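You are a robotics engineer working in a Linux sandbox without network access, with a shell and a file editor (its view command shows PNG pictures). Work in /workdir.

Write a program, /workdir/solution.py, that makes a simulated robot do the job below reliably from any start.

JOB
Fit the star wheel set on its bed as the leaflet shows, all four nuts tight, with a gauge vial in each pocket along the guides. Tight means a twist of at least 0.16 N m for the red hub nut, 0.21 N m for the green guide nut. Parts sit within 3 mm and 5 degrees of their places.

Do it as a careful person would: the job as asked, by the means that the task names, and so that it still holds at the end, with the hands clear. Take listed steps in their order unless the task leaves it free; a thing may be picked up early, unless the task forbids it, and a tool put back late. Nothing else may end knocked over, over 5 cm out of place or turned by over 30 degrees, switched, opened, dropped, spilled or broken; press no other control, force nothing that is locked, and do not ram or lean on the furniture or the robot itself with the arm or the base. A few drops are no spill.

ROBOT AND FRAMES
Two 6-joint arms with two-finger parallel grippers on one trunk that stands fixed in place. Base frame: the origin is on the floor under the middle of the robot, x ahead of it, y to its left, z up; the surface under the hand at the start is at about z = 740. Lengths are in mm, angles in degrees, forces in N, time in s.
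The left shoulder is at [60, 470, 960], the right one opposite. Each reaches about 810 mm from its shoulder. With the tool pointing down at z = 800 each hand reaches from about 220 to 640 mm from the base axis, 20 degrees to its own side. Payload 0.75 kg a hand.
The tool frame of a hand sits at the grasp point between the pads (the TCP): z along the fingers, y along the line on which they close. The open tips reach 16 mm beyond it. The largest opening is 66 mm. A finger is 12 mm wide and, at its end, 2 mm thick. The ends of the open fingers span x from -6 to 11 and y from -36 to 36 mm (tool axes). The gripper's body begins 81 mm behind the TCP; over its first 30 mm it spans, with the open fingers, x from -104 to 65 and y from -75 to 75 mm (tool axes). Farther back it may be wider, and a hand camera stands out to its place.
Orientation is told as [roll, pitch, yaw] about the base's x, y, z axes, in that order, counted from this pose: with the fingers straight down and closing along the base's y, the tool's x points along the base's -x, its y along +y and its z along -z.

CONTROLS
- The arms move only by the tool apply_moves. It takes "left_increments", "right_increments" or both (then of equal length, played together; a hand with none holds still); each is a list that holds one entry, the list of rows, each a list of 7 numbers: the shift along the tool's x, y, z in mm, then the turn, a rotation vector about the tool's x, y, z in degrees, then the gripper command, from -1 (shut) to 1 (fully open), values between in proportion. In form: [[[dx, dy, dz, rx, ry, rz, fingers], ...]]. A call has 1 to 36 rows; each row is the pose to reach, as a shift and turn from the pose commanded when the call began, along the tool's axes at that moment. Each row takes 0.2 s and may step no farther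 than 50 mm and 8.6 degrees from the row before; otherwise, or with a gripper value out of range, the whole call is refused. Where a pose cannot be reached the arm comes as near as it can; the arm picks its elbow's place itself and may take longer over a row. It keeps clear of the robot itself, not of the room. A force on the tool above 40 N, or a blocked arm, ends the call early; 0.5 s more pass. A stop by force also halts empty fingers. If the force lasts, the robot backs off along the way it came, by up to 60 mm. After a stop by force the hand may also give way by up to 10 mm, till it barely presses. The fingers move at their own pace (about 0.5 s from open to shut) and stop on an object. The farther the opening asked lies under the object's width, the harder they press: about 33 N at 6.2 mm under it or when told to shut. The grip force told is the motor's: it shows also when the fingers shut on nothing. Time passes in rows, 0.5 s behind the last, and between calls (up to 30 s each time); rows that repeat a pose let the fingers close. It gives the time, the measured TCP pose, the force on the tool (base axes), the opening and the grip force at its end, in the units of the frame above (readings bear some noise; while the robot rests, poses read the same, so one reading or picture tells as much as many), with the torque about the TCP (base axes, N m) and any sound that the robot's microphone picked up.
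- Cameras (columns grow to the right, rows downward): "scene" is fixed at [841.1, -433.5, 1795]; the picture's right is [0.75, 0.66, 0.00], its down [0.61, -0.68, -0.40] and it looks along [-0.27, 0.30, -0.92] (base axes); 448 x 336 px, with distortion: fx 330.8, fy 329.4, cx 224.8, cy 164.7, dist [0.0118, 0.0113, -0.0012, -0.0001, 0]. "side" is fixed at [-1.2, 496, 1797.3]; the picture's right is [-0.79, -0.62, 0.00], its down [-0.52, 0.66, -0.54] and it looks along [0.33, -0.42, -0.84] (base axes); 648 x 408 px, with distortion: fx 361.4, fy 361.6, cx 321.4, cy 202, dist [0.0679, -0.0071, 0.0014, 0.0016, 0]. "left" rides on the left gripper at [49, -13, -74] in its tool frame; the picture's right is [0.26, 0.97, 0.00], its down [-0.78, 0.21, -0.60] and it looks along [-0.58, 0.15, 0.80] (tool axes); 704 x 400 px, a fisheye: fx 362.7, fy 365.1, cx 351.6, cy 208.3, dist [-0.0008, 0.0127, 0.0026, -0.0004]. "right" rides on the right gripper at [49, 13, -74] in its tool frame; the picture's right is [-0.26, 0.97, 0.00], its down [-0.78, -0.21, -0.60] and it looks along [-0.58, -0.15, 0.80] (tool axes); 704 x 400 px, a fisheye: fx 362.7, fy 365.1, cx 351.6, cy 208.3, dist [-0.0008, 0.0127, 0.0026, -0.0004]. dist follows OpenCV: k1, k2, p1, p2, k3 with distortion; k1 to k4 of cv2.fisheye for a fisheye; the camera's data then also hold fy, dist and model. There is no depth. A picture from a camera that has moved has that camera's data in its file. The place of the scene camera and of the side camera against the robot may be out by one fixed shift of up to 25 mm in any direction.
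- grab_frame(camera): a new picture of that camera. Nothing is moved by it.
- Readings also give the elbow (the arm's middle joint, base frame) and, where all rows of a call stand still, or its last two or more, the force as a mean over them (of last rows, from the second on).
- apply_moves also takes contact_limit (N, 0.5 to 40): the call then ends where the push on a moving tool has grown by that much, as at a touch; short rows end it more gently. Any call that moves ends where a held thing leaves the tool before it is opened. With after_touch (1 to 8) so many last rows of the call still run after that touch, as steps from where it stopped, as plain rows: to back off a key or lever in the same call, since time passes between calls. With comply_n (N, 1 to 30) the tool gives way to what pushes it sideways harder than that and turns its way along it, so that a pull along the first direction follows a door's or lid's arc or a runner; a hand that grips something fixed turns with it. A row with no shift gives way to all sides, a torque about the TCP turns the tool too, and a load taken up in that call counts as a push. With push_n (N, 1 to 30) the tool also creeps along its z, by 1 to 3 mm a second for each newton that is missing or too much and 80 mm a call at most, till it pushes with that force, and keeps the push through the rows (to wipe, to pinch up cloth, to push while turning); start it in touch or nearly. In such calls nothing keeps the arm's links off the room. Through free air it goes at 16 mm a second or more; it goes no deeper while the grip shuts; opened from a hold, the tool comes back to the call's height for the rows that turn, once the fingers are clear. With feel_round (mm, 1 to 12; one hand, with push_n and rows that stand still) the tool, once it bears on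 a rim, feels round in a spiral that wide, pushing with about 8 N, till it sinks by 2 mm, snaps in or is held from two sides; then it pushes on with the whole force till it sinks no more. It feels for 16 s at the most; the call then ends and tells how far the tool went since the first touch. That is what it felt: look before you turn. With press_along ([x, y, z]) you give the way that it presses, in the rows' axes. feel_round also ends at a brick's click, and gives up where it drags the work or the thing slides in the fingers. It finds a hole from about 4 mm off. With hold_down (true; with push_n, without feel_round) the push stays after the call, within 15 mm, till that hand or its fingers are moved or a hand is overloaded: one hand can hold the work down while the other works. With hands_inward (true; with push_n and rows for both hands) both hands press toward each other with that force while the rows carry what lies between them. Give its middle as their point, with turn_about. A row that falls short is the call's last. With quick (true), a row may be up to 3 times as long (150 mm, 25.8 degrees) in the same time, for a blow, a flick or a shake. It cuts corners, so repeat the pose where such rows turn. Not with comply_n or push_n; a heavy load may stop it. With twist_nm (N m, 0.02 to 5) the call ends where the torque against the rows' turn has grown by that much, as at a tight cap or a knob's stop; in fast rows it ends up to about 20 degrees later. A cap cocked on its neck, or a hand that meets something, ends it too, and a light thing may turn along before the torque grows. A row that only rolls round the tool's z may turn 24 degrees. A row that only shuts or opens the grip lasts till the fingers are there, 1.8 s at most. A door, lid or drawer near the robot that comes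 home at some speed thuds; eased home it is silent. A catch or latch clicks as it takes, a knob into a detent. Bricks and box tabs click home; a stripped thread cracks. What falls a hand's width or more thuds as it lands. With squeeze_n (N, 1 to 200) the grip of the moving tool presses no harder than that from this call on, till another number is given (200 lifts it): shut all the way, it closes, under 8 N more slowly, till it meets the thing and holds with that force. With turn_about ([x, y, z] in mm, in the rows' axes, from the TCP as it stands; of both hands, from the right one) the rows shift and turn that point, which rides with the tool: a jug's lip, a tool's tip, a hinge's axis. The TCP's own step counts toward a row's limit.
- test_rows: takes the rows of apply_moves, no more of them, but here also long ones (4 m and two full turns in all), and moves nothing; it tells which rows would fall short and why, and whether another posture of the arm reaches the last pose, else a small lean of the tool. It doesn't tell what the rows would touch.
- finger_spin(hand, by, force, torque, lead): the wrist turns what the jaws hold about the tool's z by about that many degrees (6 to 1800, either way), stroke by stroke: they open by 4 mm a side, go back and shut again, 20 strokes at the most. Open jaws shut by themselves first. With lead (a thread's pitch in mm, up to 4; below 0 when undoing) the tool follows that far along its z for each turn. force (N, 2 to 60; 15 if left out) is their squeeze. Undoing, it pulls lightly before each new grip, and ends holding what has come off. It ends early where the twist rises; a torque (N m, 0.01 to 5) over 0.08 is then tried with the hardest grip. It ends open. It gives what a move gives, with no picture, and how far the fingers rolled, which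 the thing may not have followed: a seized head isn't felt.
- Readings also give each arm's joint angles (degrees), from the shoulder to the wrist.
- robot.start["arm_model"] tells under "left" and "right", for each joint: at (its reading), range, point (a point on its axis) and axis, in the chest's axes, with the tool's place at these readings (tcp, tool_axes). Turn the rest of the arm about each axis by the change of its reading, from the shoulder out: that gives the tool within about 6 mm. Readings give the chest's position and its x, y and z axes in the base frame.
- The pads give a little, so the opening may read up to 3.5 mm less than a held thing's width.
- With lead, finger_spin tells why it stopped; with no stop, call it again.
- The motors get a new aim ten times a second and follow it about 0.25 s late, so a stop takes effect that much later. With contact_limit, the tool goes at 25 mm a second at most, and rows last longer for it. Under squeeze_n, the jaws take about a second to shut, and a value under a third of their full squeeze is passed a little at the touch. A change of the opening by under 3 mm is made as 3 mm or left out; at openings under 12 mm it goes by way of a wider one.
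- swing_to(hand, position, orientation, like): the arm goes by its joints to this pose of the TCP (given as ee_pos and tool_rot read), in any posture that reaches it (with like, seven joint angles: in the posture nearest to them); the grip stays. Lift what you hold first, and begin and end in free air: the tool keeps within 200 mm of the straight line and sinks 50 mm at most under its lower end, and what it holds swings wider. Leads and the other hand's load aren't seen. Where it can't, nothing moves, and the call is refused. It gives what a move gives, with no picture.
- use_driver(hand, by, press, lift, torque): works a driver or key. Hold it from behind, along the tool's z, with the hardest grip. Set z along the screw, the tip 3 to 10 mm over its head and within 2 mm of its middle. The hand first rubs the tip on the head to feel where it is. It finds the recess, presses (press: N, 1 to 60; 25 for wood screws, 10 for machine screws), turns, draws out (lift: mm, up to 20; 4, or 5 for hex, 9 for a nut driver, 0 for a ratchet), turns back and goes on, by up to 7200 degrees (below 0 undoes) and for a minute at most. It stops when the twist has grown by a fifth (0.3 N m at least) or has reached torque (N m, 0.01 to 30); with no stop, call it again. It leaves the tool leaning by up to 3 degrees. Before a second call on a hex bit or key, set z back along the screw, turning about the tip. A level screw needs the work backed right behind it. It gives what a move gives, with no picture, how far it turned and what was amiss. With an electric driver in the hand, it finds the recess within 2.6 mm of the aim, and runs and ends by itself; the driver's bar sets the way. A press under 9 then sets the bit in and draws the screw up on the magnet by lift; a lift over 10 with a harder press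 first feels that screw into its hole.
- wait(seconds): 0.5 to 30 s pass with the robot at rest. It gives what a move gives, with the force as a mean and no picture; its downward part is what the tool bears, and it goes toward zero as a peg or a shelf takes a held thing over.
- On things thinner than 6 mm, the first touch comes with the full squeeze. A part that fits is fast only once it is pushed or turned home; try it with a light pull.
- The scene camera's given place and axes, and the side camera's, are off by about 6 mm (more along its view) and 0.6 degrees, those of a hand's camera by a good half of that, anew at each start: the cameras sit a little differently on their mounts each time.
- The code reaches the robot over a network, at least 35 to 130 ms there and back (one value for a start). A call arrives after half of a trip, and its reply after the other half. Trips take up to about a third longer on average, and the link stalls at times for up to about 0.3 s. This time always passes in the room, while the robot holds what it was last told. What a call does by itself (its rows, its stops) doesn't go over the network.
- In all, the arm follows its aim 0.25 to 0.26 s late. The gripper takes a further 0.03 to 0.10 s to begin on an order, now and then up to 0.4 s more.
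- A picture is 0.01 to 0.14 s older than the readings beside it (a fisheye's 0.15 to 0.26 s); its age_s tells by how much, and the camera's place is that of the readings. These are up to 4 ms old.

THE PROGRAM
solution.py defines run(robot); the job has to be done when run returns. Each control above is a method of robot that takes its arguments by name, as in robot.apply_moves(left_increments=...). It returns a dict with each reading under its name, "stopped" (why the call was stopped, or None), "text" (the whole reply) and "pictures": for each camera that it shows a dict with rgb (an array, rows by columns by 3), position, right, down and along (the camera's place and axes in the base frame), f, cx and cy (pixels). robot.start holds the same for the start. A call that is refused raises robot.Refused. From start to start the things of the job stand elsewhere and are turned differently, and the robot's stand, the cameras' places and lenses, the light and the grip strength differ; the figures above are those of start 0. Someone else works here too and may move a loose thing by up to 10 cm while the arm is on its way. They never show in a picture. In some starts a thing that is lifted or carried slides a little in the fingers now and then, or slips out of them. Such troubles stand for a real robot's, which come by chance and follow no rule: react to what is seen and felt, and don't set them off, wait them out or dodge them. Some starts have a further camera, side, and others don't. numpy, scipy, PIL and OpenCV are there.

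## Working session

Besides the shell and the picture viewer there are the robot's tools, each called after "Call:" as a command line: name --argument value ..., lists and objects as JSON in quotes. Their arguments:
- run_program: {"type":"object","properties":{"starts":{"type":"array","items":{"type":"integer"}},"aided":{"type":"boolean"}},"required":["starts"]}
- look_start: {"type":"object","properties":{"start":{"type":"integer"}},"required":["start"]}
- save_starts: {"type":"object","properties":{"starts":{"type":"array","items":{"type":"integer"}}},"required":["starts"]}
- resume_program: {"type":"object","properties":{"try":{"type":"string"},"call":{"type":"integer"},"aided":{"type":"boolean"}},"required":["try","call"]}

Start 0 reads:
t: 0.0
left_ee_pos: [340.1, 98.9, 1021.1]
left_tool_rot: [0.6, 0.5, -0.1]
left_wrist_force: [0.5, 0.3, 0.1]
left_torque: [0.01, 0.01, 0.01]
left_width: 65.9
left_gripper_force: 0.1
left_joint angles: [52.9, 22.0, 0.0, 67.1, 0.1, 91.7, 52.8]
left_elbow: [161.1, 336.1, 1216.1]
right_ee_pos: [307.9, -175.4, 1098.0]
right_tool_rot: [-0.5, 0.4, 0.1]
right_wrist_force: [0.2, 0.0, -0.1]
right_torque: [0.0, -0.02, 0.02]
right_width: 65.9
right_gripper_force: 0.1
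right_joint angles: [49.9, 6.1, 0.0, 75.2, 0.0, 99.5, 49.8]
right_elbow: [118.8, -400.0, 1251.9]
chest position: [0.0, 0.0, 960.1]
chest axes: [[1.0, -0.0002, 0.0], [0.0002, 1.0, 0.0], [0.0, 0.0, 1.0]]
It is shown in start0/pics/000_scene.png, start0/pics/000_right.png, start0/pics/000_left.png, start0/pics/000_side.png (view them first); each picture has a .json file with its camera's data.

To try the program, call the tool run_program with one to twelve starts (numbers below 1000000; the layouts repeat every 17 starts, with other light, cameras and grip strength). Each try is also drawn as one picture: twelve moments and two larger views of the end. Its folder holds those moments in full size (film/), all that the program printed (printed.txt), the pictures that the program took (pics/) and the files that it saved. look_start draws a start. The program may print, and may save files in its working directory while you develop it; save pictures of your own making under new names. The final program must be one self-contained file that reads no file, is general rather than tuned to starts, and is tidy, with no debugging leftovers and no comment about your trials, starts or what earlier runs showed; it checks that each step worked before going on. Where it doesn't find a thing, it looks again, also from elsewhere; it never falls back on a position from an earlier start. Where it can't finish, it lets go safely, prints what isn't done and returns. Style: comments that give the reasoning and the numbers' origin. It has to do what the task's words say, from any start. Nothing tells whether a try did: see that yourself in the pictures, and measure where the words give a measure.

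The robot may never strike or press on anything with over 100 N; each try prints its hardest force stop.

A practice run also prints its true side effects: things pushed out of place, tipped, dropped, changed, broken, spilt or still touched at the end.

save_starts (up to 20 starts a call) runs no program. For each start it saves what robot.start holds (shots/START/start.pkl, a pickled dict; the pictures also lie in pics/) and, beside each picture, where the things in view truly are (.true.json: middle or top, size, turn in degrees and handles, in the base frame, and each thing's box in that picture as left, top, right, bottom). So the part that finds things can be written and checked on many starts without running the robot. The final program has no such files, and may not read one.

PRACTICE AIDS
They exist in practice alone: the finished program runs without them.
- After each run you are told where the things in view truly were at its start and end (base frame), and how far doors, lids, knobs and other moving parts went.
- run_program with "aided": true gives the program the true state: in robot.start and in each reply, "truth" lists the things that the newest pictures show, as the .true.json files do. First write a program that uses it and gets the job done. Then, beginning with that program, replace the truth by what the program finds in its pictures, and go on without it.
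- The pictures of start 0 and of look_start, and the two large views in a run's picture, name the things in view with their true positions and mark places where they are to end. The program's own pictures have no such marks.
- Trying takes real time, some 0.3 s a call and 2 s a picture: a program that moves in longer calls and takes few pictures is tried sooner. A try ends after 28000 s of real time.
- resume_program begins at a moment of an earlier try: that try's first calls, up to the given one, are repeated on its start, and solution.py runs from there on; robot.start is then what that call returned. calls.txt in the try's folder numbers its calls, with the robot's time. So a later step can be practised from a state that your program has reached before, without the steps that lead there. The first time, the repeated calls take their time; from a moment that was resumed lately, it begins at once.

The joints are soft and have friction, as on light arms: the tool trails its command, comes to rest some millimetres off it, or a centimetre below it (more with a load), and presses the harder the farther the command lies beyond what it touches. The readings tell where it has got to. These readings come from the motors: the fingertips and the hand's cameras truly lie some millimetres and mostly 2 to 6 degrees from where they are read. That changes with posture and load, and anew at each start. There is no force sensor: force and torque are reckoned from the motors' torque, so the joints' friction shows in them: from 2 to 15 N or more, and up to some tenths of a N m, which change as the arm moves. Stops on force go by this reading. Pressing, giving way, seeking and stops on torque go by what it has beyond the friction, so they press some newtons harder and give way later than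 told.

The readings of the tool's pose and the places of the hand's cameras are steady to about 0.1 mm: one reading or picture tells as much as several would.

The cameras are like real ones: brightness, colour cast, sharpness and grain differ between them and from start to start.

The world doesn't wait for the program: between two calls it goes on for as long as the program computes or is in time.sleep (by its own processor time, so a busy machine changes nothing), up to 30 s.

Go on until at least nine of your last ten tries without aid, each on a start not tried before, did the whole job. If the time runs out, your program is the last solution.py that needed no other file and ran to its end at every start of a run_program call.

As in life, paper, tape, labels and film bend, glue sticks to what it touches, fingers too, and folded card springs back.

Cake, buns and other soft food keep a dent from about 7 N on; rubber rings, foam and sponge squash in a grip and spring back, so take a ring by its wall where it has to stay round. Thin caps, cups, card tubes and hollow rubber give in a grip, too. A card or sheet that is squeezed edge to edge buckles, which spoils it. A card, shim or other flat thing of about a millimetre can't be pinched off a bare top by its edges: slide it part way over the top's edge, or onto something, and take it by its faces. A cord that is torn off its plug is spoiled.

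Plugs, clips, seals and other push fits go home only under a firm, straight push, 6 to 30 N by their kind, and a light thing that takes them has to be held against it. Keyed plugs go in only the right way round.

```bash
cd /workdir && ls -laR . | head -50 && cat start0/pics/*.json; nproc; free -g; python3 --version
```

```text
.:
total 16
drwxr-xr-x  4 agent agent 4096 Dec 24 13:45 .
drwxr-xr-x 22 root  root  4096 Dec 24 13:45 ..
drwxr-xr-x  2 agent agent 4096 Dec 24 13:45 pics
drwxr-xr-x  3 agent agent 4096 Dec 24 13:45 start0

./pics:
total 8
drwxr-xr-x 2 agent agent 4096 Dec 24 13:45 .
drwxr-xr-x 4 agent agent 4096 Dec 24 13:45 ..

./start0:
total 12
drwxr-xr-x 3 agent agent 4096 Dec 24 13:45 .
drwxr-xr-x 4 agent agent 4096 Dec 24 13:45 ..
drwxr-xr-x 2 agent agent 4096 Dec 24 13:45 pics

./start0/pics:
total 1336
drwxr-xr-x 2 agent agent   4096 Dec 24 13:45 .
drwxr-xr-x 3 agent agent   4096 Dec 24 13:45 ..
-rw-r--r-- 1 agent agent    272 Jan  1  1970 000_left.json
-rw-r--r-- 1 agent agent 354099 Jan  1  1970 000_left.png
-rw-r--r-- 1 agent agent    274 Jan  1  1970 000_right.json
-rw-r--r-- 1 agent agent 391437 Jan  1  1970 000_right.png
-rw-r--r-- 1 agent agent    275 Jan  1  1970 000_scene.json
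-rw-r--r-- 1 agent agent 245820 Jan  1  1970 000_scene.png
-rw-r--r-- 1 agent agent    273 Jan  1  1970 000_side.json
-rw-r--r-- 1 agent agent 341794 Jan  1  1970 000_side.png
{"position": [292.2, 86.5, 1096.2], "right": [-0.2562, 0.9666, 0.0117], "down": [0.7805, 0.1997, 0.5924], "along": [0.5702, 0.1608, -0.8056], "f": 362.7, "cx": 351.6, "cy": 208.3, "fy": 365.1, "dist": [-0.0008, 0.0127, 0.0026, -0.0004], "model": "fisheye", "age_s": 0.192}{"position": [259.6, -162.5, 1171.5], "right": [0.253, 0.9674, -0.0118], "down": [0.7806, -0.197, 0.5932], "along": [0.5715, -0.1593, -0.8049], "f": 362.7, "cx": 351.6, "cy": 208.3, "fy": 365.1, "dist": [-0.0008, 0.0127, 0.0026, -0.0004], "model": "fisheye", "age_s": 0.186}{"position": [841.1, -433.5, 1795.0], "right": [0.7474, 0.6644, 0.0], "down": [0.6087, -0.6847, -0.4009], "along": [-0.2663, 0.2996, -0.9161], "f": 330.8, "cx": 224.8, "cy": 164.7, "fy": 329.4, "dist": [0.0118, 0.0113, -0.0012, -0.0001, 0], "model": "radial", "age_s": 0.051}{"position": [-1.2, 496.0, 1797.3], "right": [-0.7857, -0.6186, 0.0], "down": [-0.5223, 0.6633, -0.536], "along": [0.3316, -0.4211, -0.8442], "f": 361.4, "cx": 321.4, "cy": 202.0, "fy": 361.6, "dist": [0.0679, -0.0071, 0.0014, 0.0016, 0], "model": "radial", "age_s": 0.082}2
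               total        used        free      shared  buff/cache   available
Mem:               3           0           3           0           0           3
Swap:              0           0           0
Python 3.13.15
```

View /workdir/start0/pics/000_scene.png

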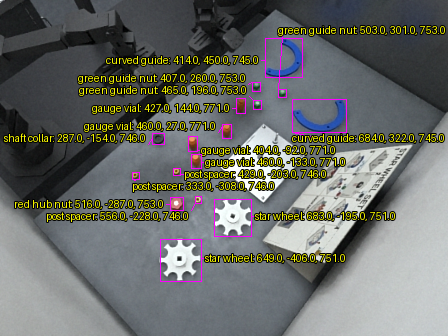

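View /workdir/start0/pics/000_right.png

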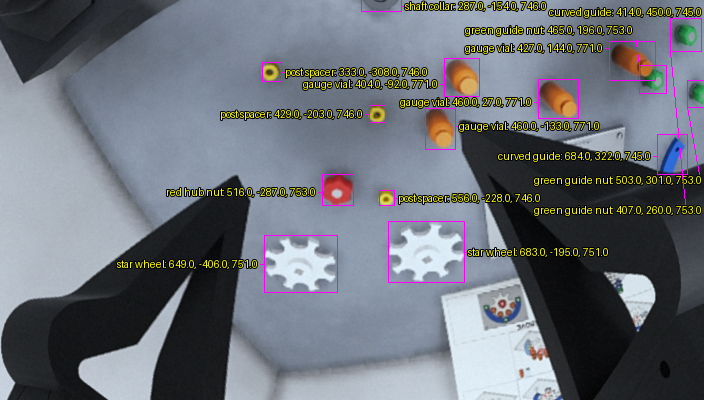

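View /workdir/start0/pics/000_left.png

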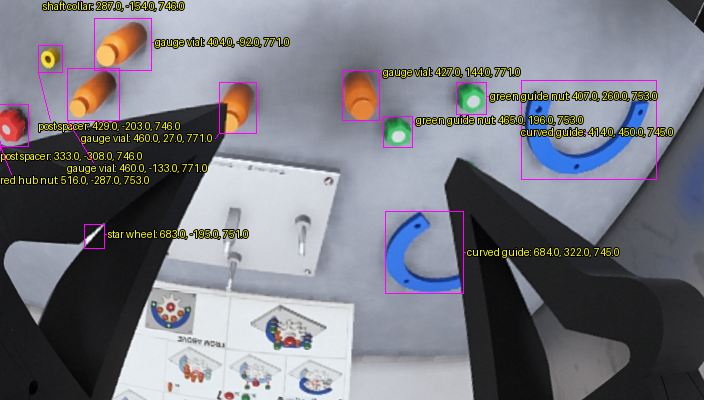

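View /workdir/start0/pics/000_side.png

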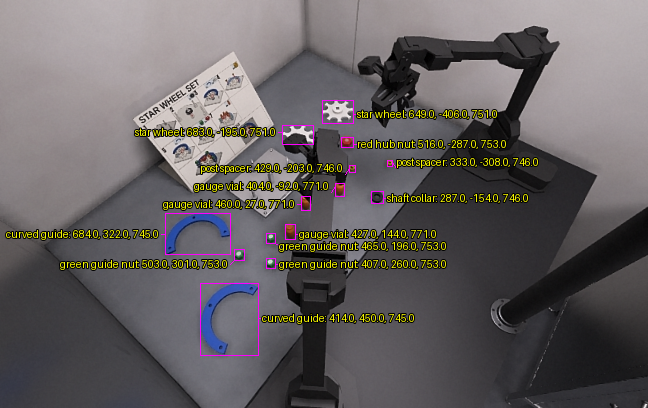

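Call:
save_starts --starts '[0,1,2,3,4,5,6,7,8,9,10,11,12,13,14,15,16]'

```text
shots/0: start.pkl, pics/000_scene.true.json, pics/000_right.true.json, pics/000_left.true.json, pics/000_side.true.json
shots/1: start.pkl, pics/000_scene.true.json, pics/000_right.true.json, pics/000_left.true.json, pics/000_side.true.json
shots/2: start.pkl, pics/000_scene.true.json, pics/000_right.true.json, pics/000_left.true.json, pics/000_side.true.json
shots/3: start.pkl, pics/000_scene.true.json, pics/000_right.true.json, pics/000_left.true.json, pics/000_side.true.json
shots/4: start.pkl, pics/000_scene.true.json, pics/000_right.true.json, pics/000_left.true.json, pics/000_side.true.json
shots/5: start.pkl, pics/000_scene.true.json, pics/000_right.true.json, pics/000_left.true.json, pics/000_side.true.json
shots/6: start.pkl, pics/000_scene.true.json, pics/000_right.true.json, pics/000_left.true.json, pics/000_side.true.json
shots/7: start.pkl, pics/000_scene.true.json, pics/000_right.true.json, pics/000_left.true.json, pics/000_side.true.json
shots/8: start.pkl, pics/000_scene.true.json, pics/000_right.true.json, pics/000_left.true.json, pics/000_side.true.json
shots/9: start.pkl, pics/000_scene.true.json, pics/000_right.true.json, pics/000_left.true.json, pics/000_side.true.json
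shots/10: start.pkl, pics/000_scene.true.json, pics/000_right.true.json, pics/000_left.true.json, pics/000_side.true.json
shots/11: start.pkl, pics/000_scene.true.json, pics/000_right.true.json, pics/000_left.true.json, pics/000_side.true.json
shots/12: start.pkl, pics/000_scene.true.json, pics/000_right.true.json, pics/000_left.true.json, pics/000_side.true.json
shots/13: start.pkl, pics/000_scene.true.json, pics/000_right.true.json, pics/000_left.true.json, pics/000_side.true.json
shots/14: start.pkl, pics/000_scene.true.json, pics/000_right.true.json, pics/000_left.true.json
shots/15: start.pkl, pics/000_scene.true.json, pics/000_right.true.json, pics/000_left.true.json, pics/000_side.true.json
shots/16: start.pkl, pics/000_scene.true.json, pics/000_right.true.json, pics/000_left.true.json, pics/000_side.true.json
```

Call:
look_start --start 1

```text
t: 0.0
left_ee_pos: [278.1, 83.6, 1073.9]
left_tool_rot: [0.7, 0.4, -0.1]
left_wrist_force: [1.1, 0.9, -0.8]
left_torque: [-0.03, 0.02, 0.03]
left_width: 66.1
left_gripper_force: 0.1
left_joint angles: [60.6, 18.2, 0.0, 62.7, 0.1, 99.9, 60.5]
left_elbow: [133.9, 338.9, 1226.0]
right_ee_pos: [334.9, -251.1, 1112.4]
right_tool_rot: [-0.4, 0.4, 0.1]
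right_wrist_force: [-0.2, -0.2, -0.4]
right_torque: [-0.01, -0.01, -0.01]
right_width: 66.1
right_gripper_force: 0.1
right_joint angles: [38.6, -0.3, 0.0, 80.3, 0.0, 100.6, 38.4]
right_elbow: [104.9, -434.0, 1259.9]
chest position: [0.1, -0.2, 959.9]
chest axes: [[1.0, -0.0002, 0.0], [0.0002, 1.0, 0.0], [0.0, 0.0, 1.0]]
pictures: runs/002_start1/pics/000_scene.png, runs/002_start1/pics/000_right.png, runs/002_start1/pics/000_left.png, runs/002_start1/pics/000_side.png
```

```bash
cd /workdir && cat shots/0/pics/000_scene.true.json; echo; python3 -c "
import pickle
d=pickle.load(open('shots/0/start.pkl','rb'))
for k,v in d.items():
    if k=='pictures':
        for c,p in v.items(): print(c,{a:(b if a!='rgb' else b.shape) for a,b in p.items()})
    else: print(k,':',v)
"; ls shots/0/pics; python3 -c "import cv2,scipy,numpy;print(cv2.__version__,scipy.__version__,numpy.__version__)"; pip list 2>/dev/null
```

```text
{"time_s": 0.0, "things": [{"name": "shaft collar", "centre": [287.0, -154.0, 746.0], "size": [42.0, 40.0, 12.0], "yaw": 94.0, "tilt": 0, "foot_top_z": [740.0, 752.0], "box": [152, 133, 164, 144]}, {"name": "star wheel", "centre": [683.0, -195.0, 751.0], "size": [127.0, 127.0, 22.0], "yaw": -70.0, "tilt": 0, "foot_top_z": [740.0, 762.0], "box": [214, 199, 251, 236]}, {"name": "curved guide", "centre": [414.0, 450.0, 745.0], "size": [199.0, 115.0, 10.0], "yaw": -73.0, "tilt": 0, "foot_top_z": [740.0, 750.0], "box": [265, 38, 302, 77]}, {"name": "star wheel", "centre": [649.0, -406.0, 751.0], "size": [127.0, 127.0, 22.0], "yaw": 135.0, "tilt": 0, "foot_top_z": [740.0, 762.0], "box": [160, 239, 201, 281]}, {"name": "curved guide", "centre": [684.0, 322.0, 745.0], "size": [199.0, 115.0, 10.0], "yaw": -122.0, "tilt": 0, "foot_top_z": [740.0, 750.0], "box": [292, 99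, 346, 132]}, {"name": "post spacer", "centre": [333.0, -308.0, 746.0], "size": [20.0, 19.0, 12.0], "yaw": -112.0, "tilt": 0, "foot_top_z": [740.0, 752.0], "box": [132, 172, 139, 179]}, {"name": "post spacer", "centre": [429.0, -203.0, 746.0], "size": [20.0, 19.0, 12.0], "yaw": -170.0, "tilt": 0, "foot_top_z": [740.0, 752.0], "box": [173, 168, 180, 175]}, {"name": "post spacer", "centre": [556.0, -228.0, 746.0], "size": [20.0, 19.0, 12.0], "yaw": -33.0, "tilt": 0, "foot_top_z": [740.0, 752.0], "box": [195, 196, 201, 203]}, {"name": "gauge vial", "centre": [427.0, 144.0, 771.0], "size": [30.0, 30.0, 62.0], "yaw": 156.0, "tilt": 0, "foot_top_z": [740.0, 802.0], "box": [236, 98, 245, 113]}, {"name": "gauge vial", "centre": [460.0, 27.0, 771.0], "size": [30.0, 30.0, 62.0], "yaw": 142.0, "tilt": 0, "foot_top_z": [740.0, 802.0], "box": [222, 124, 231, 138]}, {"name": "gauge vial", "centre": [404.0, -92.0, 771.0], "size": [30.0, 30.0, 62.0], "yaw": -32.0, "tilt": 0, "foot_top_z": [740.0, 802.0], "box": [188, 136, 197, 151]}, {"name": "gauge vial", "centre": [460.0, -133.0, 771.0], "size": [30.0, 30.0, 62.0], "yaw": 108.0, "tilt": 0, "foot_top_z": [740.0, 802.0], "box": [191, 154, 201, 168]}, {"name": "red hub nut", "centre": [516.0, -287.0, 753.0], "size": [43.0, 37.0, 26.0], "yaw": -178.0, "tilt": 0, "foot_top_z": [740.0, 766.0], "box": [170, 197, 183, 210]}, {"name": "green guide nut", "centre": [465.0, 196.0, 753.0], "size": [29.0, 25.0, 26.0], "yaw": -85.0, "tilt": 0, "foot_top_z": [740.0, 766.0], "box": [253, 100, 261, 109]}, {"name": "green guide nut", "centre": [503.0, 301.0, 753.0], "size": [29.0, 25.0, 26.0], "yaw": 154.0, "tilt": 0, "foot_top_z": [740.0, 766.0], "box": [278, 89, 286, 97]}, {"name": "green guide nut", "centre": [407.0, 260.0, 753.0], "size": [29.0, 25.0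, 26.0], "yaw": 110.0, "tilt": 0, "foot_top_z": [740.0, 766.0], "box": [252, 82, 260, 91]}]}
stopped : None
text : t: 0.0
left_ee_pos: [340.1, 98.9, 1021.1]
left_tool_rot: [0.6, 0.5, -0.1]
left_wrist_force: [0.5, 0.3, 0.1]
left_torque: [0.01, 0.01, 0.01]
left_width: 65.9
left_gripper_force: 0.1
left_joint angles: [52.9, 22.0, 0.0, 67.1, 0.1, 91.7, 52.8]
left_elbow: [161.1, 336.1, 1216.1]
right_ee_pos: [307.9, -175.4, 1098.0]
right_tool_rot: [-0.5, 0.4, 0.1]
right_wrist_force: [0.2, 0.0, -0.1]
right_torque: [0.0, -0.02, 0.02]
right_width: 65.9
right_gripper_force: 0.1
right_joint angles: [49.9, 6.1, 0.0, 75.2, 0.0, 99.5, 49.8]
right_elbow: [118.8, -400.0, 1251.9]
chest position: [0.0, 0.0, 960.1]
chest axes: [[1.0, -0.0002, 0.0], [0.0002, 1.0, 0.0], [0.0, 0.0, 1.0]]
t : 0.0
left_ee_pos : [340.1, 98.9, 1021.1]
left_tool_rot : [0.6, 0.5, -0.1]
left_wrist_force : [0.5, 0.3, 0.1]
left_torque : [0.01, 0.01, 0.01]
left_width : 65.9
left_gripper_force : 0.1
left_joint angles : [52.9, 22.0, 0.0, 67.1, 0.1, 91.7, 52.8]
left_elbow : [161.1, 336.1, 1216.1]
right_ee_pos : [307.9, -175.4, 1098.0]
right_tool_rot : [-0.5, 0.4, 0.1]
right_wrist_force : [0.2, 0.0, -0.1]
right_torque : [0.0, -0.02, 0.02]
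right_width : 65.9
right_gripper_force : 0.1
right_joint angles : [49.9, 6.1, 0.0, 75.2, 0.0, 99.5, 49.8]
right_elbow : [118.8, -400.0, 1251.9]
chest position : [0.0, 0.0, 960.1]
chest axes : [[1.0, -0.0002, 0.0], [0.0002, 1.0, 0.0], [0.0, 0.0, 1.0]]
scene {'position': array([ 841.1, -433.5, 1795. ]), 'right': array([0.7474, 0.6644, 0.    ]), 'down': array([ 0.6087, -0.6847, -0.4009]), 'along': array([-0.2663,  0.2996, -0.9161]), 'f': 330.8, 'cx': 224.8, 'cy': 164.7, 'fy': 329.4, 'dist': array([ 0.0118,  0.0113, -0.0012, -0.0001,  0.    ]), 'model': 'radial', 'age_s': 0.051, 'rgb': (336, 448, 3)}
right {'position': array([ 259.6, -162.5, 1171.5]), 'right': array([ 0.253 ,  0.9674, -0.0118]), 'down': array([ 0.7806, -0.197 ,  0.5932]), 'along': array([ 0.5715, -0.1593, -0.8049]), 'f': 362.7, 'cx': 351.6, 'cy': 208.3, 'fy': 365.1, 'dist': array([-0.0008,  0.0127,  0.0026, -0.0004]), 'model': 'fisheye', 'age_s': 0.186, 'rgb': (400, 704, 3)}
left {'position': array([ 292.2,   86.5, 1096.2]), 'right': array([-0.2562,  0.9666,  0.0117]), 'down': array([0.7805, 0.1997, 0.5924]), 'along': array([ 0.5702,  0.1608, -0.8056]), 'f': 362.7, 'cx': 351.6, 'cy': 208.3, 'fy': 365.1, 'dist': array([-0.0008,  0.0127,  0.0026, -0.0004]), 'model': 'fisheye', 'age_s': 0.192, 'rgb': (400, 704, 3)}
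side {'position': array([-1.2000e+00,  4.9600e+02,  1.7973e+03]), 'right': array([-0.7857, -0.6186,  0.    ]), 'down': array([-0.5223,  0.6633, -0.536 ]), 'along': array([ 0.3316, -0.4211, -0.8442]), 'f': 361.4, 'cx': 321.4, 'cy': 202.0, 'fy': 361.6, 'dist': array([ 0.0679, -0.0071,  0.0014,  0.0016,  0.    ]), 'model': 'radial', 'age_s': 0.082, 'rgb': (408, 648, 3)}
arm_model : {'left': {'at': [52.93, 22.0, 0.0, 67.05, 0.05, 91.74, 52.79], 'range': [[-175.0, 175.0], [-104.0, 70.0], [0.0, 0.0], [2.0, 178.0], [-175.0, 175.0], [-105.0, 126.0], [-175.0, 175.0]], 'point': [[60.0, 470.0, -48.1], [60.0, 470.0, 0.0], [60.0, 470.0, 0.0], [161.0, 336.3, 255.9], [281.5, 176.7, 259.2], [341.8, 96.9, 260.8], [340.9, 98.0, 156.1]], 'axis': [[0.0, 0.0, -1.0], [0.7979, 0.6028, 0.0], [0.0, 0.0, 0.0], [0.7979, 0.6028, 0.0], [-0.6027, 0.7978, -0.0166], [0.7979, 0.6027, -0.0009], [0.009, -0.0104, 0.9999]], 'slides': [False, False, False, False, False, False, False], 'tcp': [340.1, 99.0, 61.1], 'tool_axes': [[-1.0, 0.0016, 0.0083], [0.0017, 0.9999, 0.0104], [-0.0082, 0.0104, -0.9999]]}, 'right': {'at': [49.93, 6.08, 0.0, 75.15, -0.02, 99.46, 49.8], 'range': [[-175.0, 175.0], [-104.0, 70.0], [0.0, 0.0], [2.0, 178.0], [-175.0, 175.0], [-105.0, 126.0], [-175.0, 175.0]], 'point': [[60.0, -470.0, -48.0], [60.0, -470.0, 0.0], [60.0, -470.0, 0.0], [118.6, -400.4, 292.0], [245.8, -249.1, 322.5], [309.5, -173.5, 337.7], [308.7, -174.5, 233.0]], 'axis': [[0.0, 0.0, 1.0], [-0.7652, 0.6438, 0.0], [0.0, 0.0, 0.0], [-0.7652, 0.6438, 0.0], [0.6363, 0.7563, 0.1523], [-0.7652, 0.6438, -0.0003], [-0.0076, -0.0095, -0.9999]], 'slides': [False, False, False, False, False, False, False], 'tcp': [308.0, -175.4, 138.0], 'tool_axes': [[-1.0, -0.0013, 0.0068], [-0.0014, 1.0, -0.0095], [-0.0068, -0.0095, -0.9999]]}}
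000_left.json
000_left.png
000_left.true.json
000_right.json
000_right.png
000_right.true.json
000_scene.json
000_scene.png
000_scene.true.json
000_side.json
000_side.png
000_side.true.json
4.12.0 1.16.1 2.3.5
```

View /workdir/runs/002_start1/pics/000_scene.png

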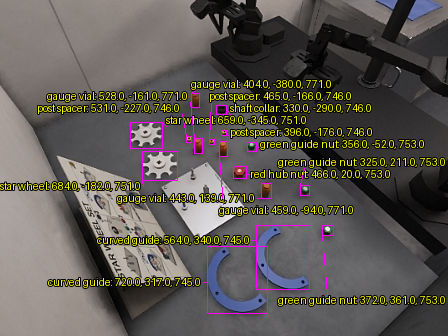

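View /workdir/runs/002_start1/pics/000_left.png

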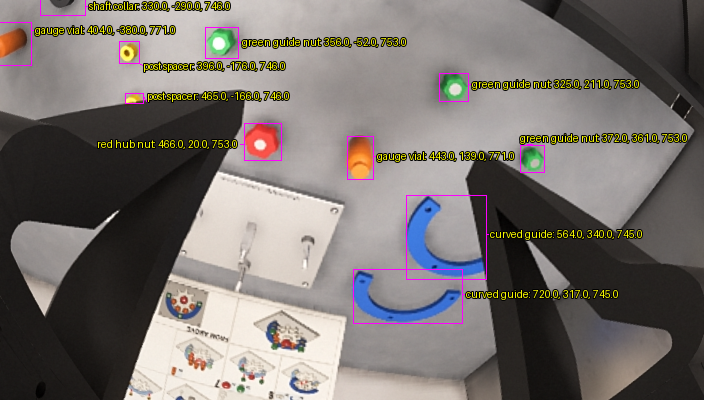

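```bash
cd /workdir && mkdir -p tools view && cat > tools/sheet.py <<'E'
import pickle,cv2,numpy as np,json
ims=[]
for s in range(17):
    d=pickle.load(open(f'shots/{s}/start.pkl','rb'))
    p=d['pictures']['scene']
    im=cv2.resize(p['rgb'],(448,336))
    cv2.putText(im,str(s),(5,20),0,0.7,(255,255,0),2)
    ims.append(im)
    print(s,{c:(q['rgb'].shape[:2],np.round(q['position']).tolist(),q['f'],q['model']) for c,q in d['pictures'].items()})
while len(ims)<20: ims.append(ims[0]*0)
cv2.imwrite('view/sheet.png',np.vstack([np.hstack(ims[i:i+4]) for i in range(0,20,4)])[...,::-1])
E
python3 tools/sheet.py
python3 - <<'E'
import json
for s in range(17):
    t=json.load(open(f'/workdir/shots/{s}/pics/000_scene.true.json'))
    print(s,len(t['things']),' '.join(f"{x['name'].split()[-1][:3] if 'nut' not in x['name'] else x['name'][:3]}({x['centre'][0]:.0f},{x['centre'][1]:.0f})" for x in t['things']))
    print('   ',set((x['name'],tuple(x['size'])) for x in t['things']) if s<3 else '')
E
```

```text
0 {'scene': ((336, 448), [841.0, -434.0, 1795.0], 330.8, 'radial'), 'right': ((400, 704), [260.0, -162.0, 1172.0], 362.7, 'fisheye'), 'left': ((400, 704), [292.0, 86.0, 1096.0], 362.7, 'fisheye'), 'side': ((408, 648), [-1.0, 496.0, 1797.0], 361.4, 'radial')}
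1 {'scene': ((336, 448), [855.0, 504.0, 1663.0], 311.7, 'radial'), 'right': ((400, 704), [287.0, -238.0, 1186.0], 362.7, 'fisheye'), 'left': ((400, 704), [230.0, 70.0, 1149.0], 362.7, 'fisheye'), 'side': ((408, 648), [-82.0, 48.0, 2147.0], 543.2, 'radial')}
2 {'scene': ((336, 448), [93.0, -299.0, 2196.0], 458.2, 'radial'), 'right': ((400, 704), [277.0, -128.0, 1129.0], 362.7, 'fisheye'), 'left': ((400, 704), [281.0, 116.0, 1114.0], 362.7, 'fisheye'), 'side': ((408, 648), [715.0, 231.0, 1868.0], 404.9, 'radial')}
3 {'scene': ((336, 448), [281.0, 246.0, 1886.0], 309.2, 'radial'), 'right': ((400, 704), [262.0, -158.0, 1132.0], 362.7, 'fisheye'), 'left': ((400, 704), [238.0, 35.0, 1138.0], 362.7, 'fisheye'), 'side': ((408, 648), [781.0, 81.0, 2222.0], 543.2, 'radial')}
4 {'scene': ((336, 448), [770.0, -466.0, 1641.0], 347.3, 'radial'), 'right': ((400, 704), [220.0, -99.0, 1161.0], 362.7, 'fisheye'), 'left': ((400, 704), [284.0, 106.0, 1091.0], 362.7, 'fisheye'), 'side': ((408, 648), [144.0, 223.0, 2150.0], 543.2, 'radial')}
5 {'scene': ((336, 448), [-64.0, 38.0, 2158.0], 458.2, 'radial'), 'right': ((400, 704), [262.0, -158.0, 1172.0], 362.7, 'fisheye'), 'left': ((400, 704), [286.0, 102.0, 1097.0], 362.7, 'fisheye'), 'side': ((408, 648), [720.0, 88.0, 1831.0], 403.2, 'radial')}
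6 {'scene': ((336, 448), [234.0, 147.0, 1855.0], 340.7, 'radial'), 'right': ((400, 704), [326.0, -276.0, 1123.0], 362.7, 'fisheye'), 'left': ((400, 704), [306.0, -2.0, 1059.0], 362.7, 'fisheye'), 'side': ((408, 648), [813.0, 144.0, 2188.0], 518.2, 'radial')}
7 {'scene': ((336, 448), [324.0, -229.0, 1875.0], 396.8, 'radial'), 'right': ((400, 704), [214.0, -111.0, 1146.0], 362.7, 'fisheye'), 'left': ((400, 704), [287.0, 102.0, 1098.0], 362.7, 'fisheye'), 'side': ((408, 648), [786.0, 96.0, 2212.0], 543.2, 'radial')}
8 {'scene': ((336, 448), [64.0, -511.0, 1780.0], 447.9, 'radial'), 'right': ((400, 704), [338.0, -273.0, 1142.0], 362.7, 'fisheye'), 'left': ((400, 704), [303.0, 37.0, 1102.0], 362.7, 'fisheye'), 'side': ((408, 648), [134.0, 58.0, 1952.0], 508.6, 'radial')}
9 {'scene': ((336, 448), [-127.0, 13.0, 1462.0], 179.3, 'radial'), 'right': ((400, 704), [286.0, -240.0, 1191.0], 362.7, 'fisheye'), 'left': ((400, 704), [303.0, 24.0, 1060.0], 362.7, 'fisheye'), 'side': ((408, 648), [847.0, 518.0, 1627.0], 367.3, 'radial')}
10 {'scene': ((336, 448), [865.0, -512.0, 1599.0], 361.4, 'radial'), 'right': ((400, 704), [307.0, -206.0, 1088.0], 362.7, 'fisheye'), 'left': ((400, 704), [304.0, 37.0, 1108.0], 362.7, 'fisheye'), 'side': ((408, 648), [348.0, 80.0, 1874.0], 438.5, 'radial')}
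11 {'scene': ((336, 448), [804.0, 512.0, 1646.0], 316.5, 'radial'), 'right': ((400, 704), [311.0, -202.0, 1141.0], 362.7, 'fisheye'), 'left': ((400, 704), [296.0, 72.0, 1103.0], 362.7, 'fisheye'), 'side': ((408, 648), [342.0, -258.0, 1841.0], 432.4, 'radial')}
12 {'scene': ((336, 448), [10.0, -467.0, 1717.0], 399.8, 'radial'), 'right': ((400, 704), [286.0, -239.0, 1153.0], 362.7, 'fisheye'), 'left': ((400, 704), [307.0, -8.0, 1059.0], 362.7, 'fisheye'), 'side': ((408, 648), [12.0, 416.0, 1718.0], 415.3, 'radial')}
13 {'scene': ((336, 448), [103.0, 502.0, 1735.0], 351.3, 'radial'), 'right': ((400, 704), [328.0, -173.0, 1091.0], 362.7, 'fisheye'), 'left': ((400, 704), [226.0, 80.0, 1147.0], 362.7, 'fisheye'), 'side': ((408, 648), [862.0, -488.0, 1733.0], 359.7, 'radial')}
14 {'scene': ((336, 448), [293.0, 80.0, 1880.0], 351.5, 'radial'), 'right': ((400, 704), [288.0, -240.0, 1182.0], 362.7, 'fisheye'), 'left': ((400, 704), [296.0, 68.0, 1089.0], 362.7, 'fisheye')}
15 {'scene': ((336, 448), [-106.0, 41.0, 2199.0], 458.2, 'radial'), 'right': ((400, 704), [317.0, -191.0, 1115.0], 362.7, 'fisheye'), 'left': ((400, 704), [300.0, 51.0, 1060.0], 362.7, 'fisheye'), 'side': ((408, 648), [821.0, 115.0, 1876.0], 432.0, 'radial')}
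16 {'scene': ((336, 448), [265.0, 235.0, 1846.0], 346.5, 'radial'), 'right': ((400, 704), [248.0, -181.0, 1166.0], 362.7, 'fisheye'), 'left': ((400, 704), [299.0, 53.0, 1060.0], 362.7, 'fisheye'), 'side': ((408, 648), [726.0, -197.0, 1837.0], 430.7, 'radial')}
0 16 col(287,-154) whe(683,-195) gui(414,450) whe(649,-406) gui(684,322) spa(333,-308) spa(429,-203) spa(556,-228) via(427,144) via(460,27) via(404,-92) via(460,-133) red(516,-287) gre(465,196) gre(503,301) gre(407,260)
    {('post spacer', (20.0, 19.0, 12.0)), ('red hub nut', (43.0, 37.0, 26.0)), ('star wheel', (127.0, 127.0, 22.0)), ('green guide nut', (29.0, 25.0, 26.0)), ('gauge vial', (30.0, 30.0, 62.0)), ('shaft collar', (42.0, 40.0, 12.0)), ('curved guide', (199.0, 115.0, 10.0))}
1 16 col(330,-290) whe(684,-182) gui(564,340) whe(659,-345) gui(720,317) spa(465,-166) spa(396,-176) spa(531,-227) via(443,139) via(528,-161) via(459,-94) via(404,-380) red(466,20) gre(325,211) gre(356,-52) gre(372,361)
    {('post spacer', (20.0, 19.0, 12.0)), ('red hub nut', (43.0, 37.0, 26.0)), ('star wheel', (127.0, 127.0, 22.0)), ('green guide nut', (29.0, 25.0, 26.0)), ('gauge vial', (30.0, 30.0, 62.0)), ('shaft collar', (42.0, 40.0, 12.0)), ('curved guide', (199.0, 115.0, 10.0))}
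2 16 col(372,-394) whe(702,-208) gui(572,274) whe(672,-354) gui(725,305) spa(560,-148) spa(474,-159) spa(514,-270) via(520,-207) via(353,273) via(387,-216) via(516,-435) red(382,88) gre(405,445) gre(468,64) gre(349,193)
    {('post spacer', (20.0, 19.0, 12.0)), ('red hub nut', (43.0, 37.0, 26.0)), ('star wheel', (127.0, 127.0, 22.0)), ('green guide nut', (29.0, 25.0, 26.0)), ('gauge vial', (30.0, 30.0, 62.0)), ('shaft collar', (42.0, 40.0, 12.0)), ('curved guide', (199.0, 115.0, 10.0))}
3 16 col(350,-188) whe(615,-187) gui(490,297) whe(674,-350) gui(667,314) spa(292,-312) spa(429,-412) spa(322,-269) via(365,157) via(410,104) via(394,-10) via(445,-95) red(389,-110) gre(349,236) gre(302,83) gre(411,448)
    
4 16 col(458,223) whe(701,-238) gui(519,360) whe(584,-287) gui(713,311) spa(447,-41) spa(392,-329) spa(455,-324) via(611,198) via(392,-190) via(506,-145) via(478,-90) red(358,28) gre(542,227) gre(334,94) gre(333,293)
    
5 16 col(321,-123) whe(663,-204) gui(515,285) whe(510,-403) gui(672,301) spa(345,160) spa(395,-2) spa(346,-307) via(444,-79) via(285,214) via(320,8) via(292,-322) red(537,-160) gre(408,87) gre(417,445) gre(455,145)
    
6 16 col(370,-289) whe(693,-203) gui(586,295) whe(637,-389) gui(708,270) spa(516,-120) spa(351,-86) spa(576,-230) via(374,326) via(537,-175) via(449,-28) via(373,113) red(502,-270) gre(393,380) gre(442,286) gre(426,98)
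    
7 16 col(338,1) whe(715,-194) gui(526,341) whe(649,-383) gui(723,291) spa(498,-422) spa(615,-116) spa(478,-348) via(451,43) via(426,-14) via(457,119) via(553,-265) red(521,-172) gre(382,103) gre(291,157) gre(392,247)
    
8 16 col(487,-115) whe(708,-193) gui(514,280) whe(718,-418) gui(682,293) spa(395,-309) spa(636,-309) spa(416,-264) via(350,146) via(361,-173) via(415,128) via(563,-230) red(340,-364) gre(523,500) gre(398,43) gre(317,271)
    
9 16 col(451,-139) whe(686,-202) gui(568,315) whe(633,-384) gui(714,288) spa(512,-145) spa(361,-297) spa(487,-265) via(318,255) via(567,-164) via(467,-3) via(324,-206) red(476,-206) gre(399,98) gre(330,159) gre(423,199)
    
10 16 col(484,-145) whe(650,-208) gui(582,288) whe(406,-378) gui(713,285) spa(496,-266) spa(383,-209) spa(536,-169) via(579,507) via(386,63) via(420,-44) via(341,-74) red(415,-145) gre(483,252) gre(423,294) gre(477,114)
    
11 16 col(420,-106) whe(701,-231) gui(586,295) whe(635,-395) gui(723,306) spa(576,-146) spa(497,-26) spa(280,-77) via(485,217) via(553,-202) via(417,161) via(485,153) red(468,66) gre(377,398) gre(403,-49) gre(490,376)
    
12 16 col(397,-308) whe(697,-207) gui(586,295) whe(722,-396) gui(728,319) spa(476,-22) spa(520,-430) spa(517,-260) via(388,257) via(355,135) via(467,207) via(432,112) red(589,-448) gre(424,317) gre(426,43) gre(327,307)
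    
13 16 col(461,31) whe(651,-189) gui(570,327) whe(617,-421) gui(710,277) spa(440,-52) spa(400,9) spa(408,-341) via(412,183) via(423,341) via(379,113) via(441,-139) red(517,-267) gre(535,512) gre(486,190) gre(339,242)
    
14 16 col(455,-159) whe(736,-281) gui(536,295) whe(534,-321) gui(671,307) spa(415,-217) spa(545,-185) spa(423,-99) via(341,6) via(376,154) via(372,255) via(429,174) red(347,-231) gre(288,295) gre(350,349) gre(439,65)
    
15 16 col(323,-42) whe(642,-176) gui(558,291) whe(722,-395) gui(733,325) spa(506,-277) spa(371,-226) spa(508,-234) via(427,369) via(490,-113) via(486,-5) via(503,-184) red(358,-340) gre(322,88) gre(407,151) gre(500,431)
    
16 16 col(339,-182) whe(676,-229) gui(574,281) whe(637,-354) gui(717,300) spa(492,-345) spa(508,-222) spa(436,-402) via(470,-90) via(474,51) via(483,170) via(395,52) red(488,-156) gre(486,254) gre(424,353) gre(372,133)
    
```

View /workdir/view/sheet.png

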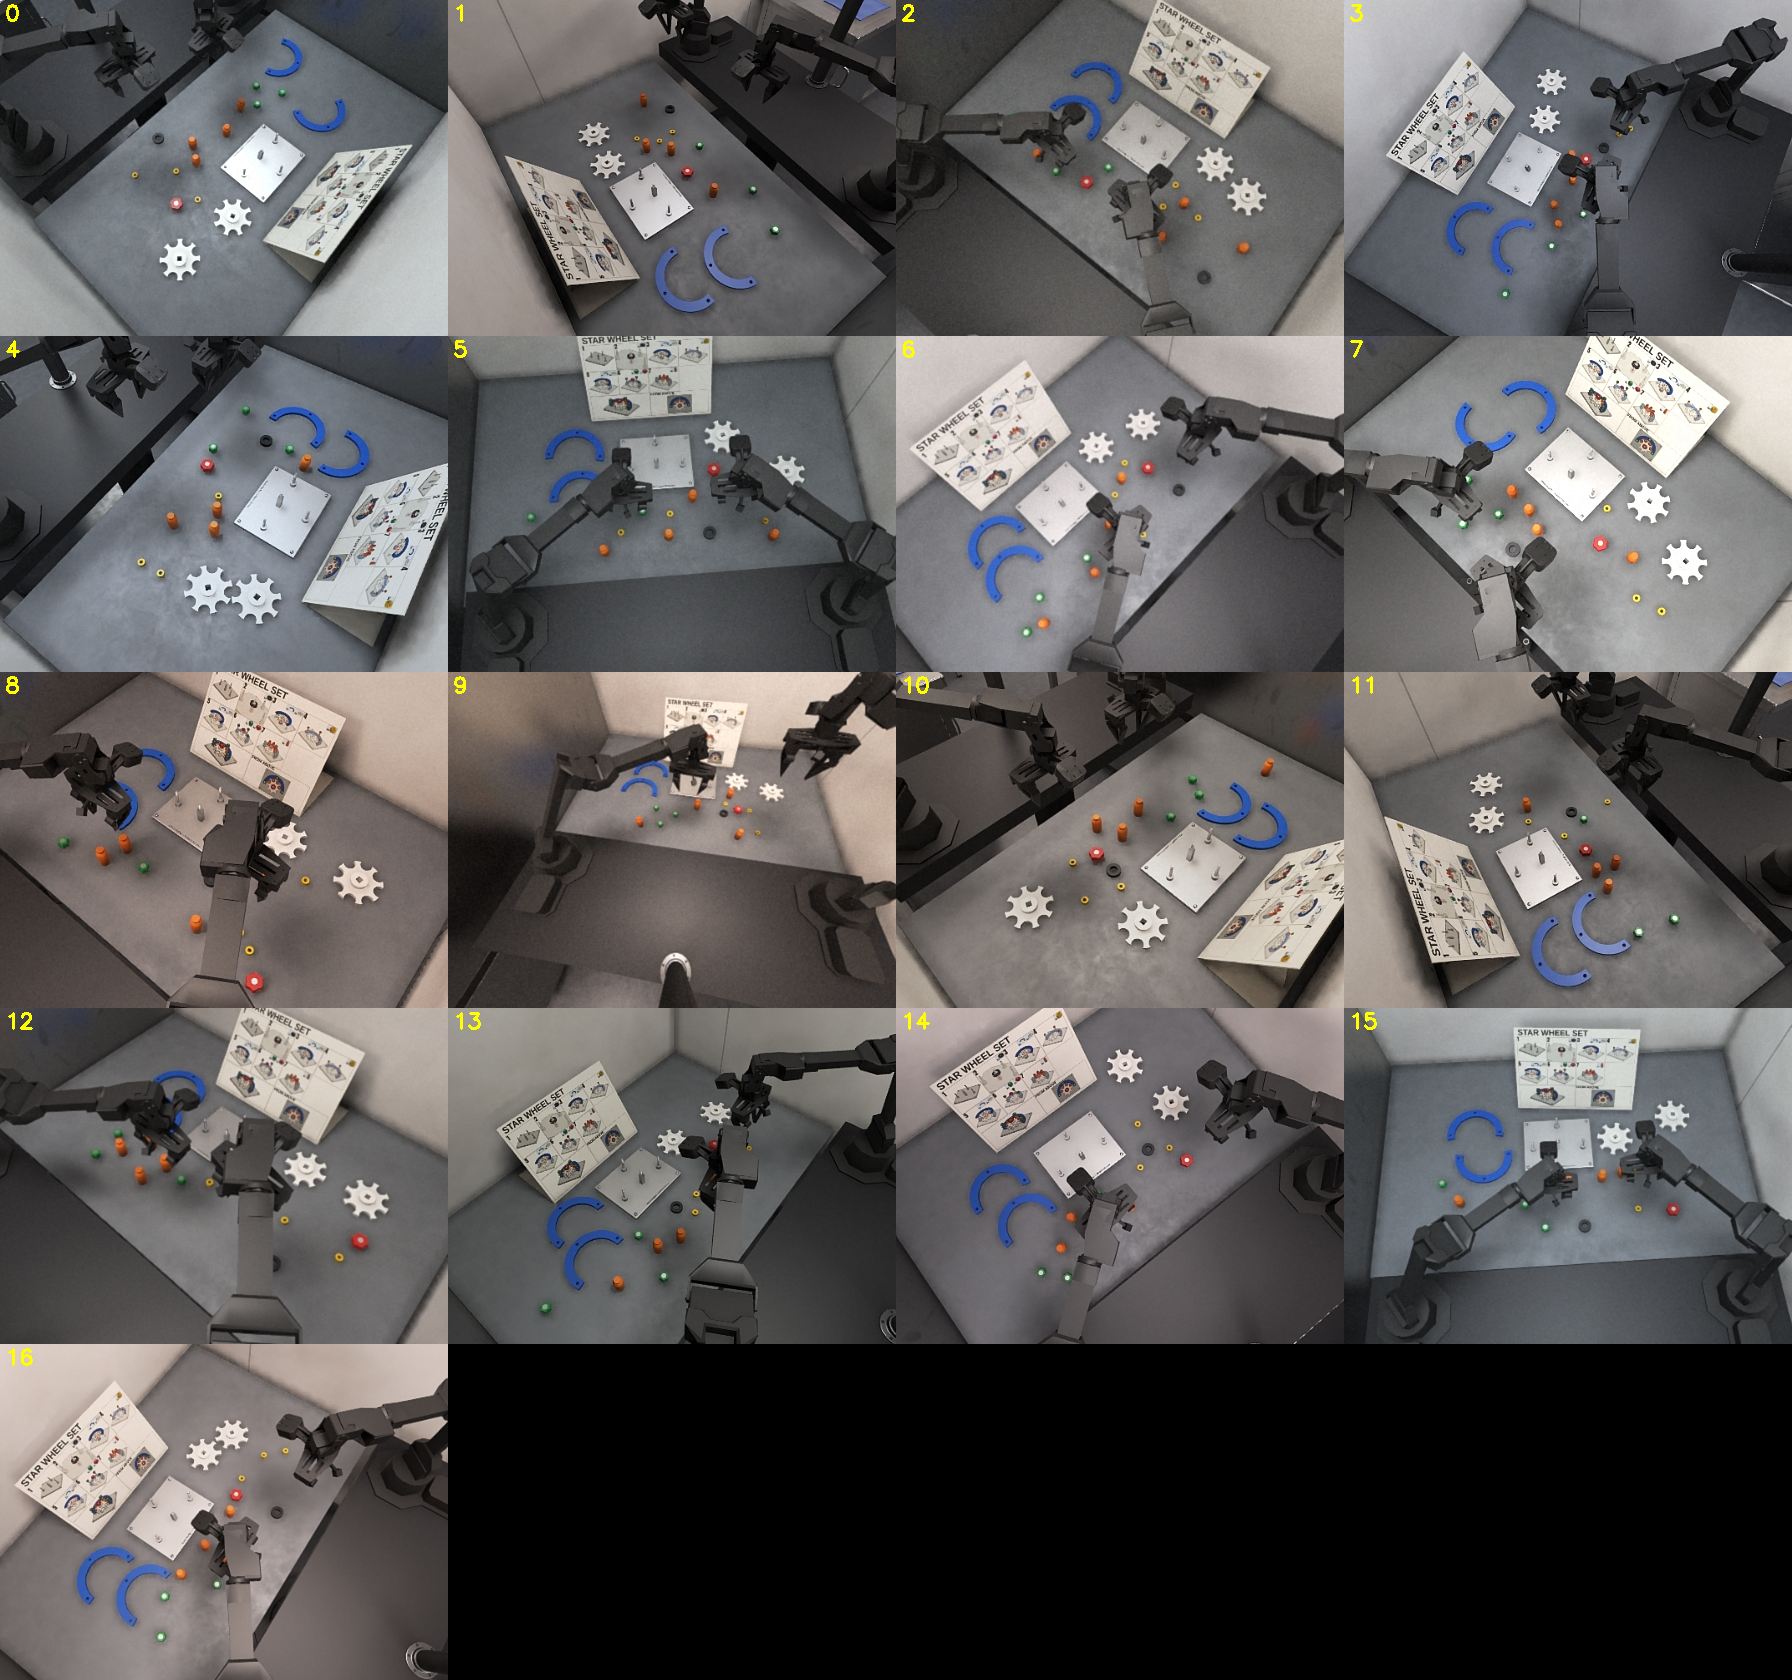

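```bash
cd /workdir && cat > solution.py <<'E'
import numpy as np, cv2, pickle, time
from scipy.spatial.transform import Rotation as Rot
R0=np.diag([-1.,1,-1])
def rot(rpy): return Rot.from_euler('xyz',rpy,degrees=True).as_matrix()@R0
def show(r):
    print(r['text']); print('keys',list(r.keys()), 'pics',list(r.get('pictures',{}).keys())); 
def run(robot):
    s=robot.start
    print(s.get('truth'))
    t=time.time()
    r=robot.swing_to(hand='right',position=[350,-350,1050],orientation=[0,0,0]); show(r); print(time.time()-t)
    r=robot.swing_to(hand='left',position=[600,60,1000],orientation=[0,0,0]); show(r); print(time.time()-t)
    r=robot.grab_frame(camera='left'); show(r); print(time.time()-t)
    r=robot.apply_moves(left_increments=[[[0,0,0,0,-4*i,0,1] for i in range(1,4)]]); show(r); print(time.time()-t)
    for p,o in (([680,60,1020],[0,-15,0]),([700,130,990],[0,-15,0]),([700,-10,990],[0,-15,0]),([680,130,900],[0,-15,0]),([680,-10,900],[0,-15,0])):
        try:
            r=robot.swing_to(hand='left',position=p,orientation=o); show(r)
            r=robot.grab_frame(camera='left')
        except robot.Refused as e: print('refused',e)
    r=robot.grab_frame(camera='scene')
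E
```

```text
(no output)
```

Call:
run_program --starts '[0]' --aided true

```text
start 0: the program crashed; ended at 1 s after 2 calls; force stops 0; side effects: none; picture: runs/003_start0/film.png
truly, at the start (base frame, mm): shaft collar middle [287.0, -154.0, 746.0], turned 94.0 degrees; star wheel middle [683.0, -195.0, 751.0], turned -70.0 degrees; curved guide middle [414.0, 450.0, 745.0], turned -73.0 degrees; star wheel middle [649.0, -406.0, 751.0], turned 135.0 degrees; curved guide middle [684.0, 322.0, 745.0], turned -122.0 degrees; post spacer middle [333.0, -308.0, 746.0], turned -112.0 degrees; post spacer middle [429.0, -203.0, 746.0], turned -170.0 degrees; post spacer middle [556.0, -228.0, 746.0], turned -33.0 degrees; gauge vial middle [427.0, 144.0, 771.0], turned 156.0 degrees; gauge vial middle [460.0, 27.0, 771.0], turned 142.0 degrees; gauge vial middle [404.0, -92.0, 771.0], turned -32.0 degrees; gauge vial middle [460.0, -133.0, 771.0], turned 108.0 degrees; red hub nut middle [516.0, -287.0, 753.0], turned -178.0 degrees; green guide nut middle [465.0, 196.0, 753.0], turned -85.0 degrees; green guide nut middle [503.0, 301.0, 753.0], turned 154.0 degrees; green guide nut middle [407.0, 260.0, 753.0], turned 110.0 degrees
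truly, at the end (base frame, mm): shaft collar middle [287.0, -154.0, 746.0], turned 94.0 degrees; star wheel middle [683.0, -195.0, 751.0], turned -70.0 degrees; curved guide middle [414.0, 450.0, 745.0], turned -73.0 degrees; star wheel middle [649.0, -406.0, 751.0], turned 135.0 degrees; curved guide middle [684.0, 322.0, 745.0], turned -122.0 degrees; post spacer middle [333.0, -308.0, 746.0], turned -112.0 degrees; post spacer middle [429.0, -203.0, 746.0], turned -170.0 degrees; post spacer middle [556.0, -228.0, 746.0], turned -33.0 degrees; gauge vial middle [427.0, 144.0, 771.0], turned 156.0 degrees; gauge vial middle [460.0, 27.0, 771.0], turned 142.0 degrees; gauge vial middle [404.0, -92.0, 771.0], turned -32.0 degrees; gauge vial middle [460.0, -133.0, 771.0], turned 108.0 degrees; red hub nut middle [516.0, -287.0, 753.0], turned -178.0 degrees; green guide nut middle [465.0, 196.0, 753.0], turned -85.0 degrees; green guide nut middle [503.0, 301.0, 753.0], turned 154.0 degrees; green guide nut middle [407.0, 260.0, 753.0], turned 110.0 degrees
 771.0], 'size': [30.0, 30.0, 62.0], 'yaw': -32.0, 'tilt': 0, 'foot_top_z': [740.0, 802.0]}, {'name': 'gauge vial', 'centre': [460.0, -133.0, 771.0], 'size': [30.0, 30.0, 62.0], 'yaw': 108.0, 'tilt': 0, 'foot_top_z': [740.0, 802.0]}, {'name': 'red hub nut', 'centre': [516.0, -287.0, 753.0], 'size': [43.0, 37.0, 26.0], 'yaw': -178.0, 'tilt': 0, 'foot_top_z': [740.0, 766.0]}, {'name': 'green guide nut', 'centre': [465.0, 196.0, 753.0], 'size': [29.0, 25.0, 26.0], 'yaw': -85.0, 'tilt': 0, 'foot_top_z': [740.0, 766.0]}, {'name': 'green guide nut', 'centre': [503.0, 301.0, 753.0], 'size': [29.0, 25.0, 26.0], 'yaw': 154.0, 'tilt': 0, 'foot_top_z': [740.0, 766.0]}, {'name': 'green guide nut', 'centre': [407.0, 260.0, 753.0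], 'size': [29.0, 25.0, 26.0], 'yaw': 110.0, 'tilt': 0, 'foot_top_z': [740.0, 766.0]}]
t: 1.3
left_ee_pos: [340.0, 99.0, 1021.0]
left_tool_rot: [0.6, 0.5, -0.1]
left_wrist_force: [1.6, -1.4, 2.3]
left_torque: [0.09, 0.07, -0.03]
left_width: 65.9
left_gripper_force: 0.1
left_joint angles: [52.9, 22.0, 0.0, 67.1, 0.1, 91.7, 52.8]
left_elbow: [161.1, 336.1, 1216.1]
right_ee_pos: [352.1, -347.4, 1041.4]
right_tool_rot: [-0.6, 1.6, 0.1]
right_wrist_force: [4.3, 1.9, 2.1]
right_torque: [-0.04, 0.09, -0.02]
right_width: 65.9
right_gripper_force: 0.0
right_joint angles: [22.8, -6.7, 0.0, 101.3, 0.1, 87.2, 22.6]
right_elbow: [82.0, -460.9, 1265.1]
chest position: [0.0, 0.0, 960.1]
chest axes: [[1.0, 0.0, 0.0], [0.0, 1.0, 0.0], [0.0, 0.0, 1.0]]
keys ['stopped', 'text', 't', 'left_ee_pos', 'left_tool_rot', 'left_wrist_force', 'left_torque', 'left_width', 'left_gripper_force', 'left_joint angles', 'left_elbow', 'right_ee_pos', 'right_tool_rot', 'right_wrist_force', 'right_torque', 'right_width', 'right_gripper_force', 'right_joint angles', 'right_elbow', 'chest position', 'chest axes', 'truth', 'pictures'] pics []
0.756401538848877
Traceback (most recent call last):
  File "solution.py", line 12, in run
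    r=robot.swing_to(hand='left',position=[600,60,1000],orientation=[0,0,0]); show(r); print(time.time()-t)
Refused: it found no way there; nothing moved
```

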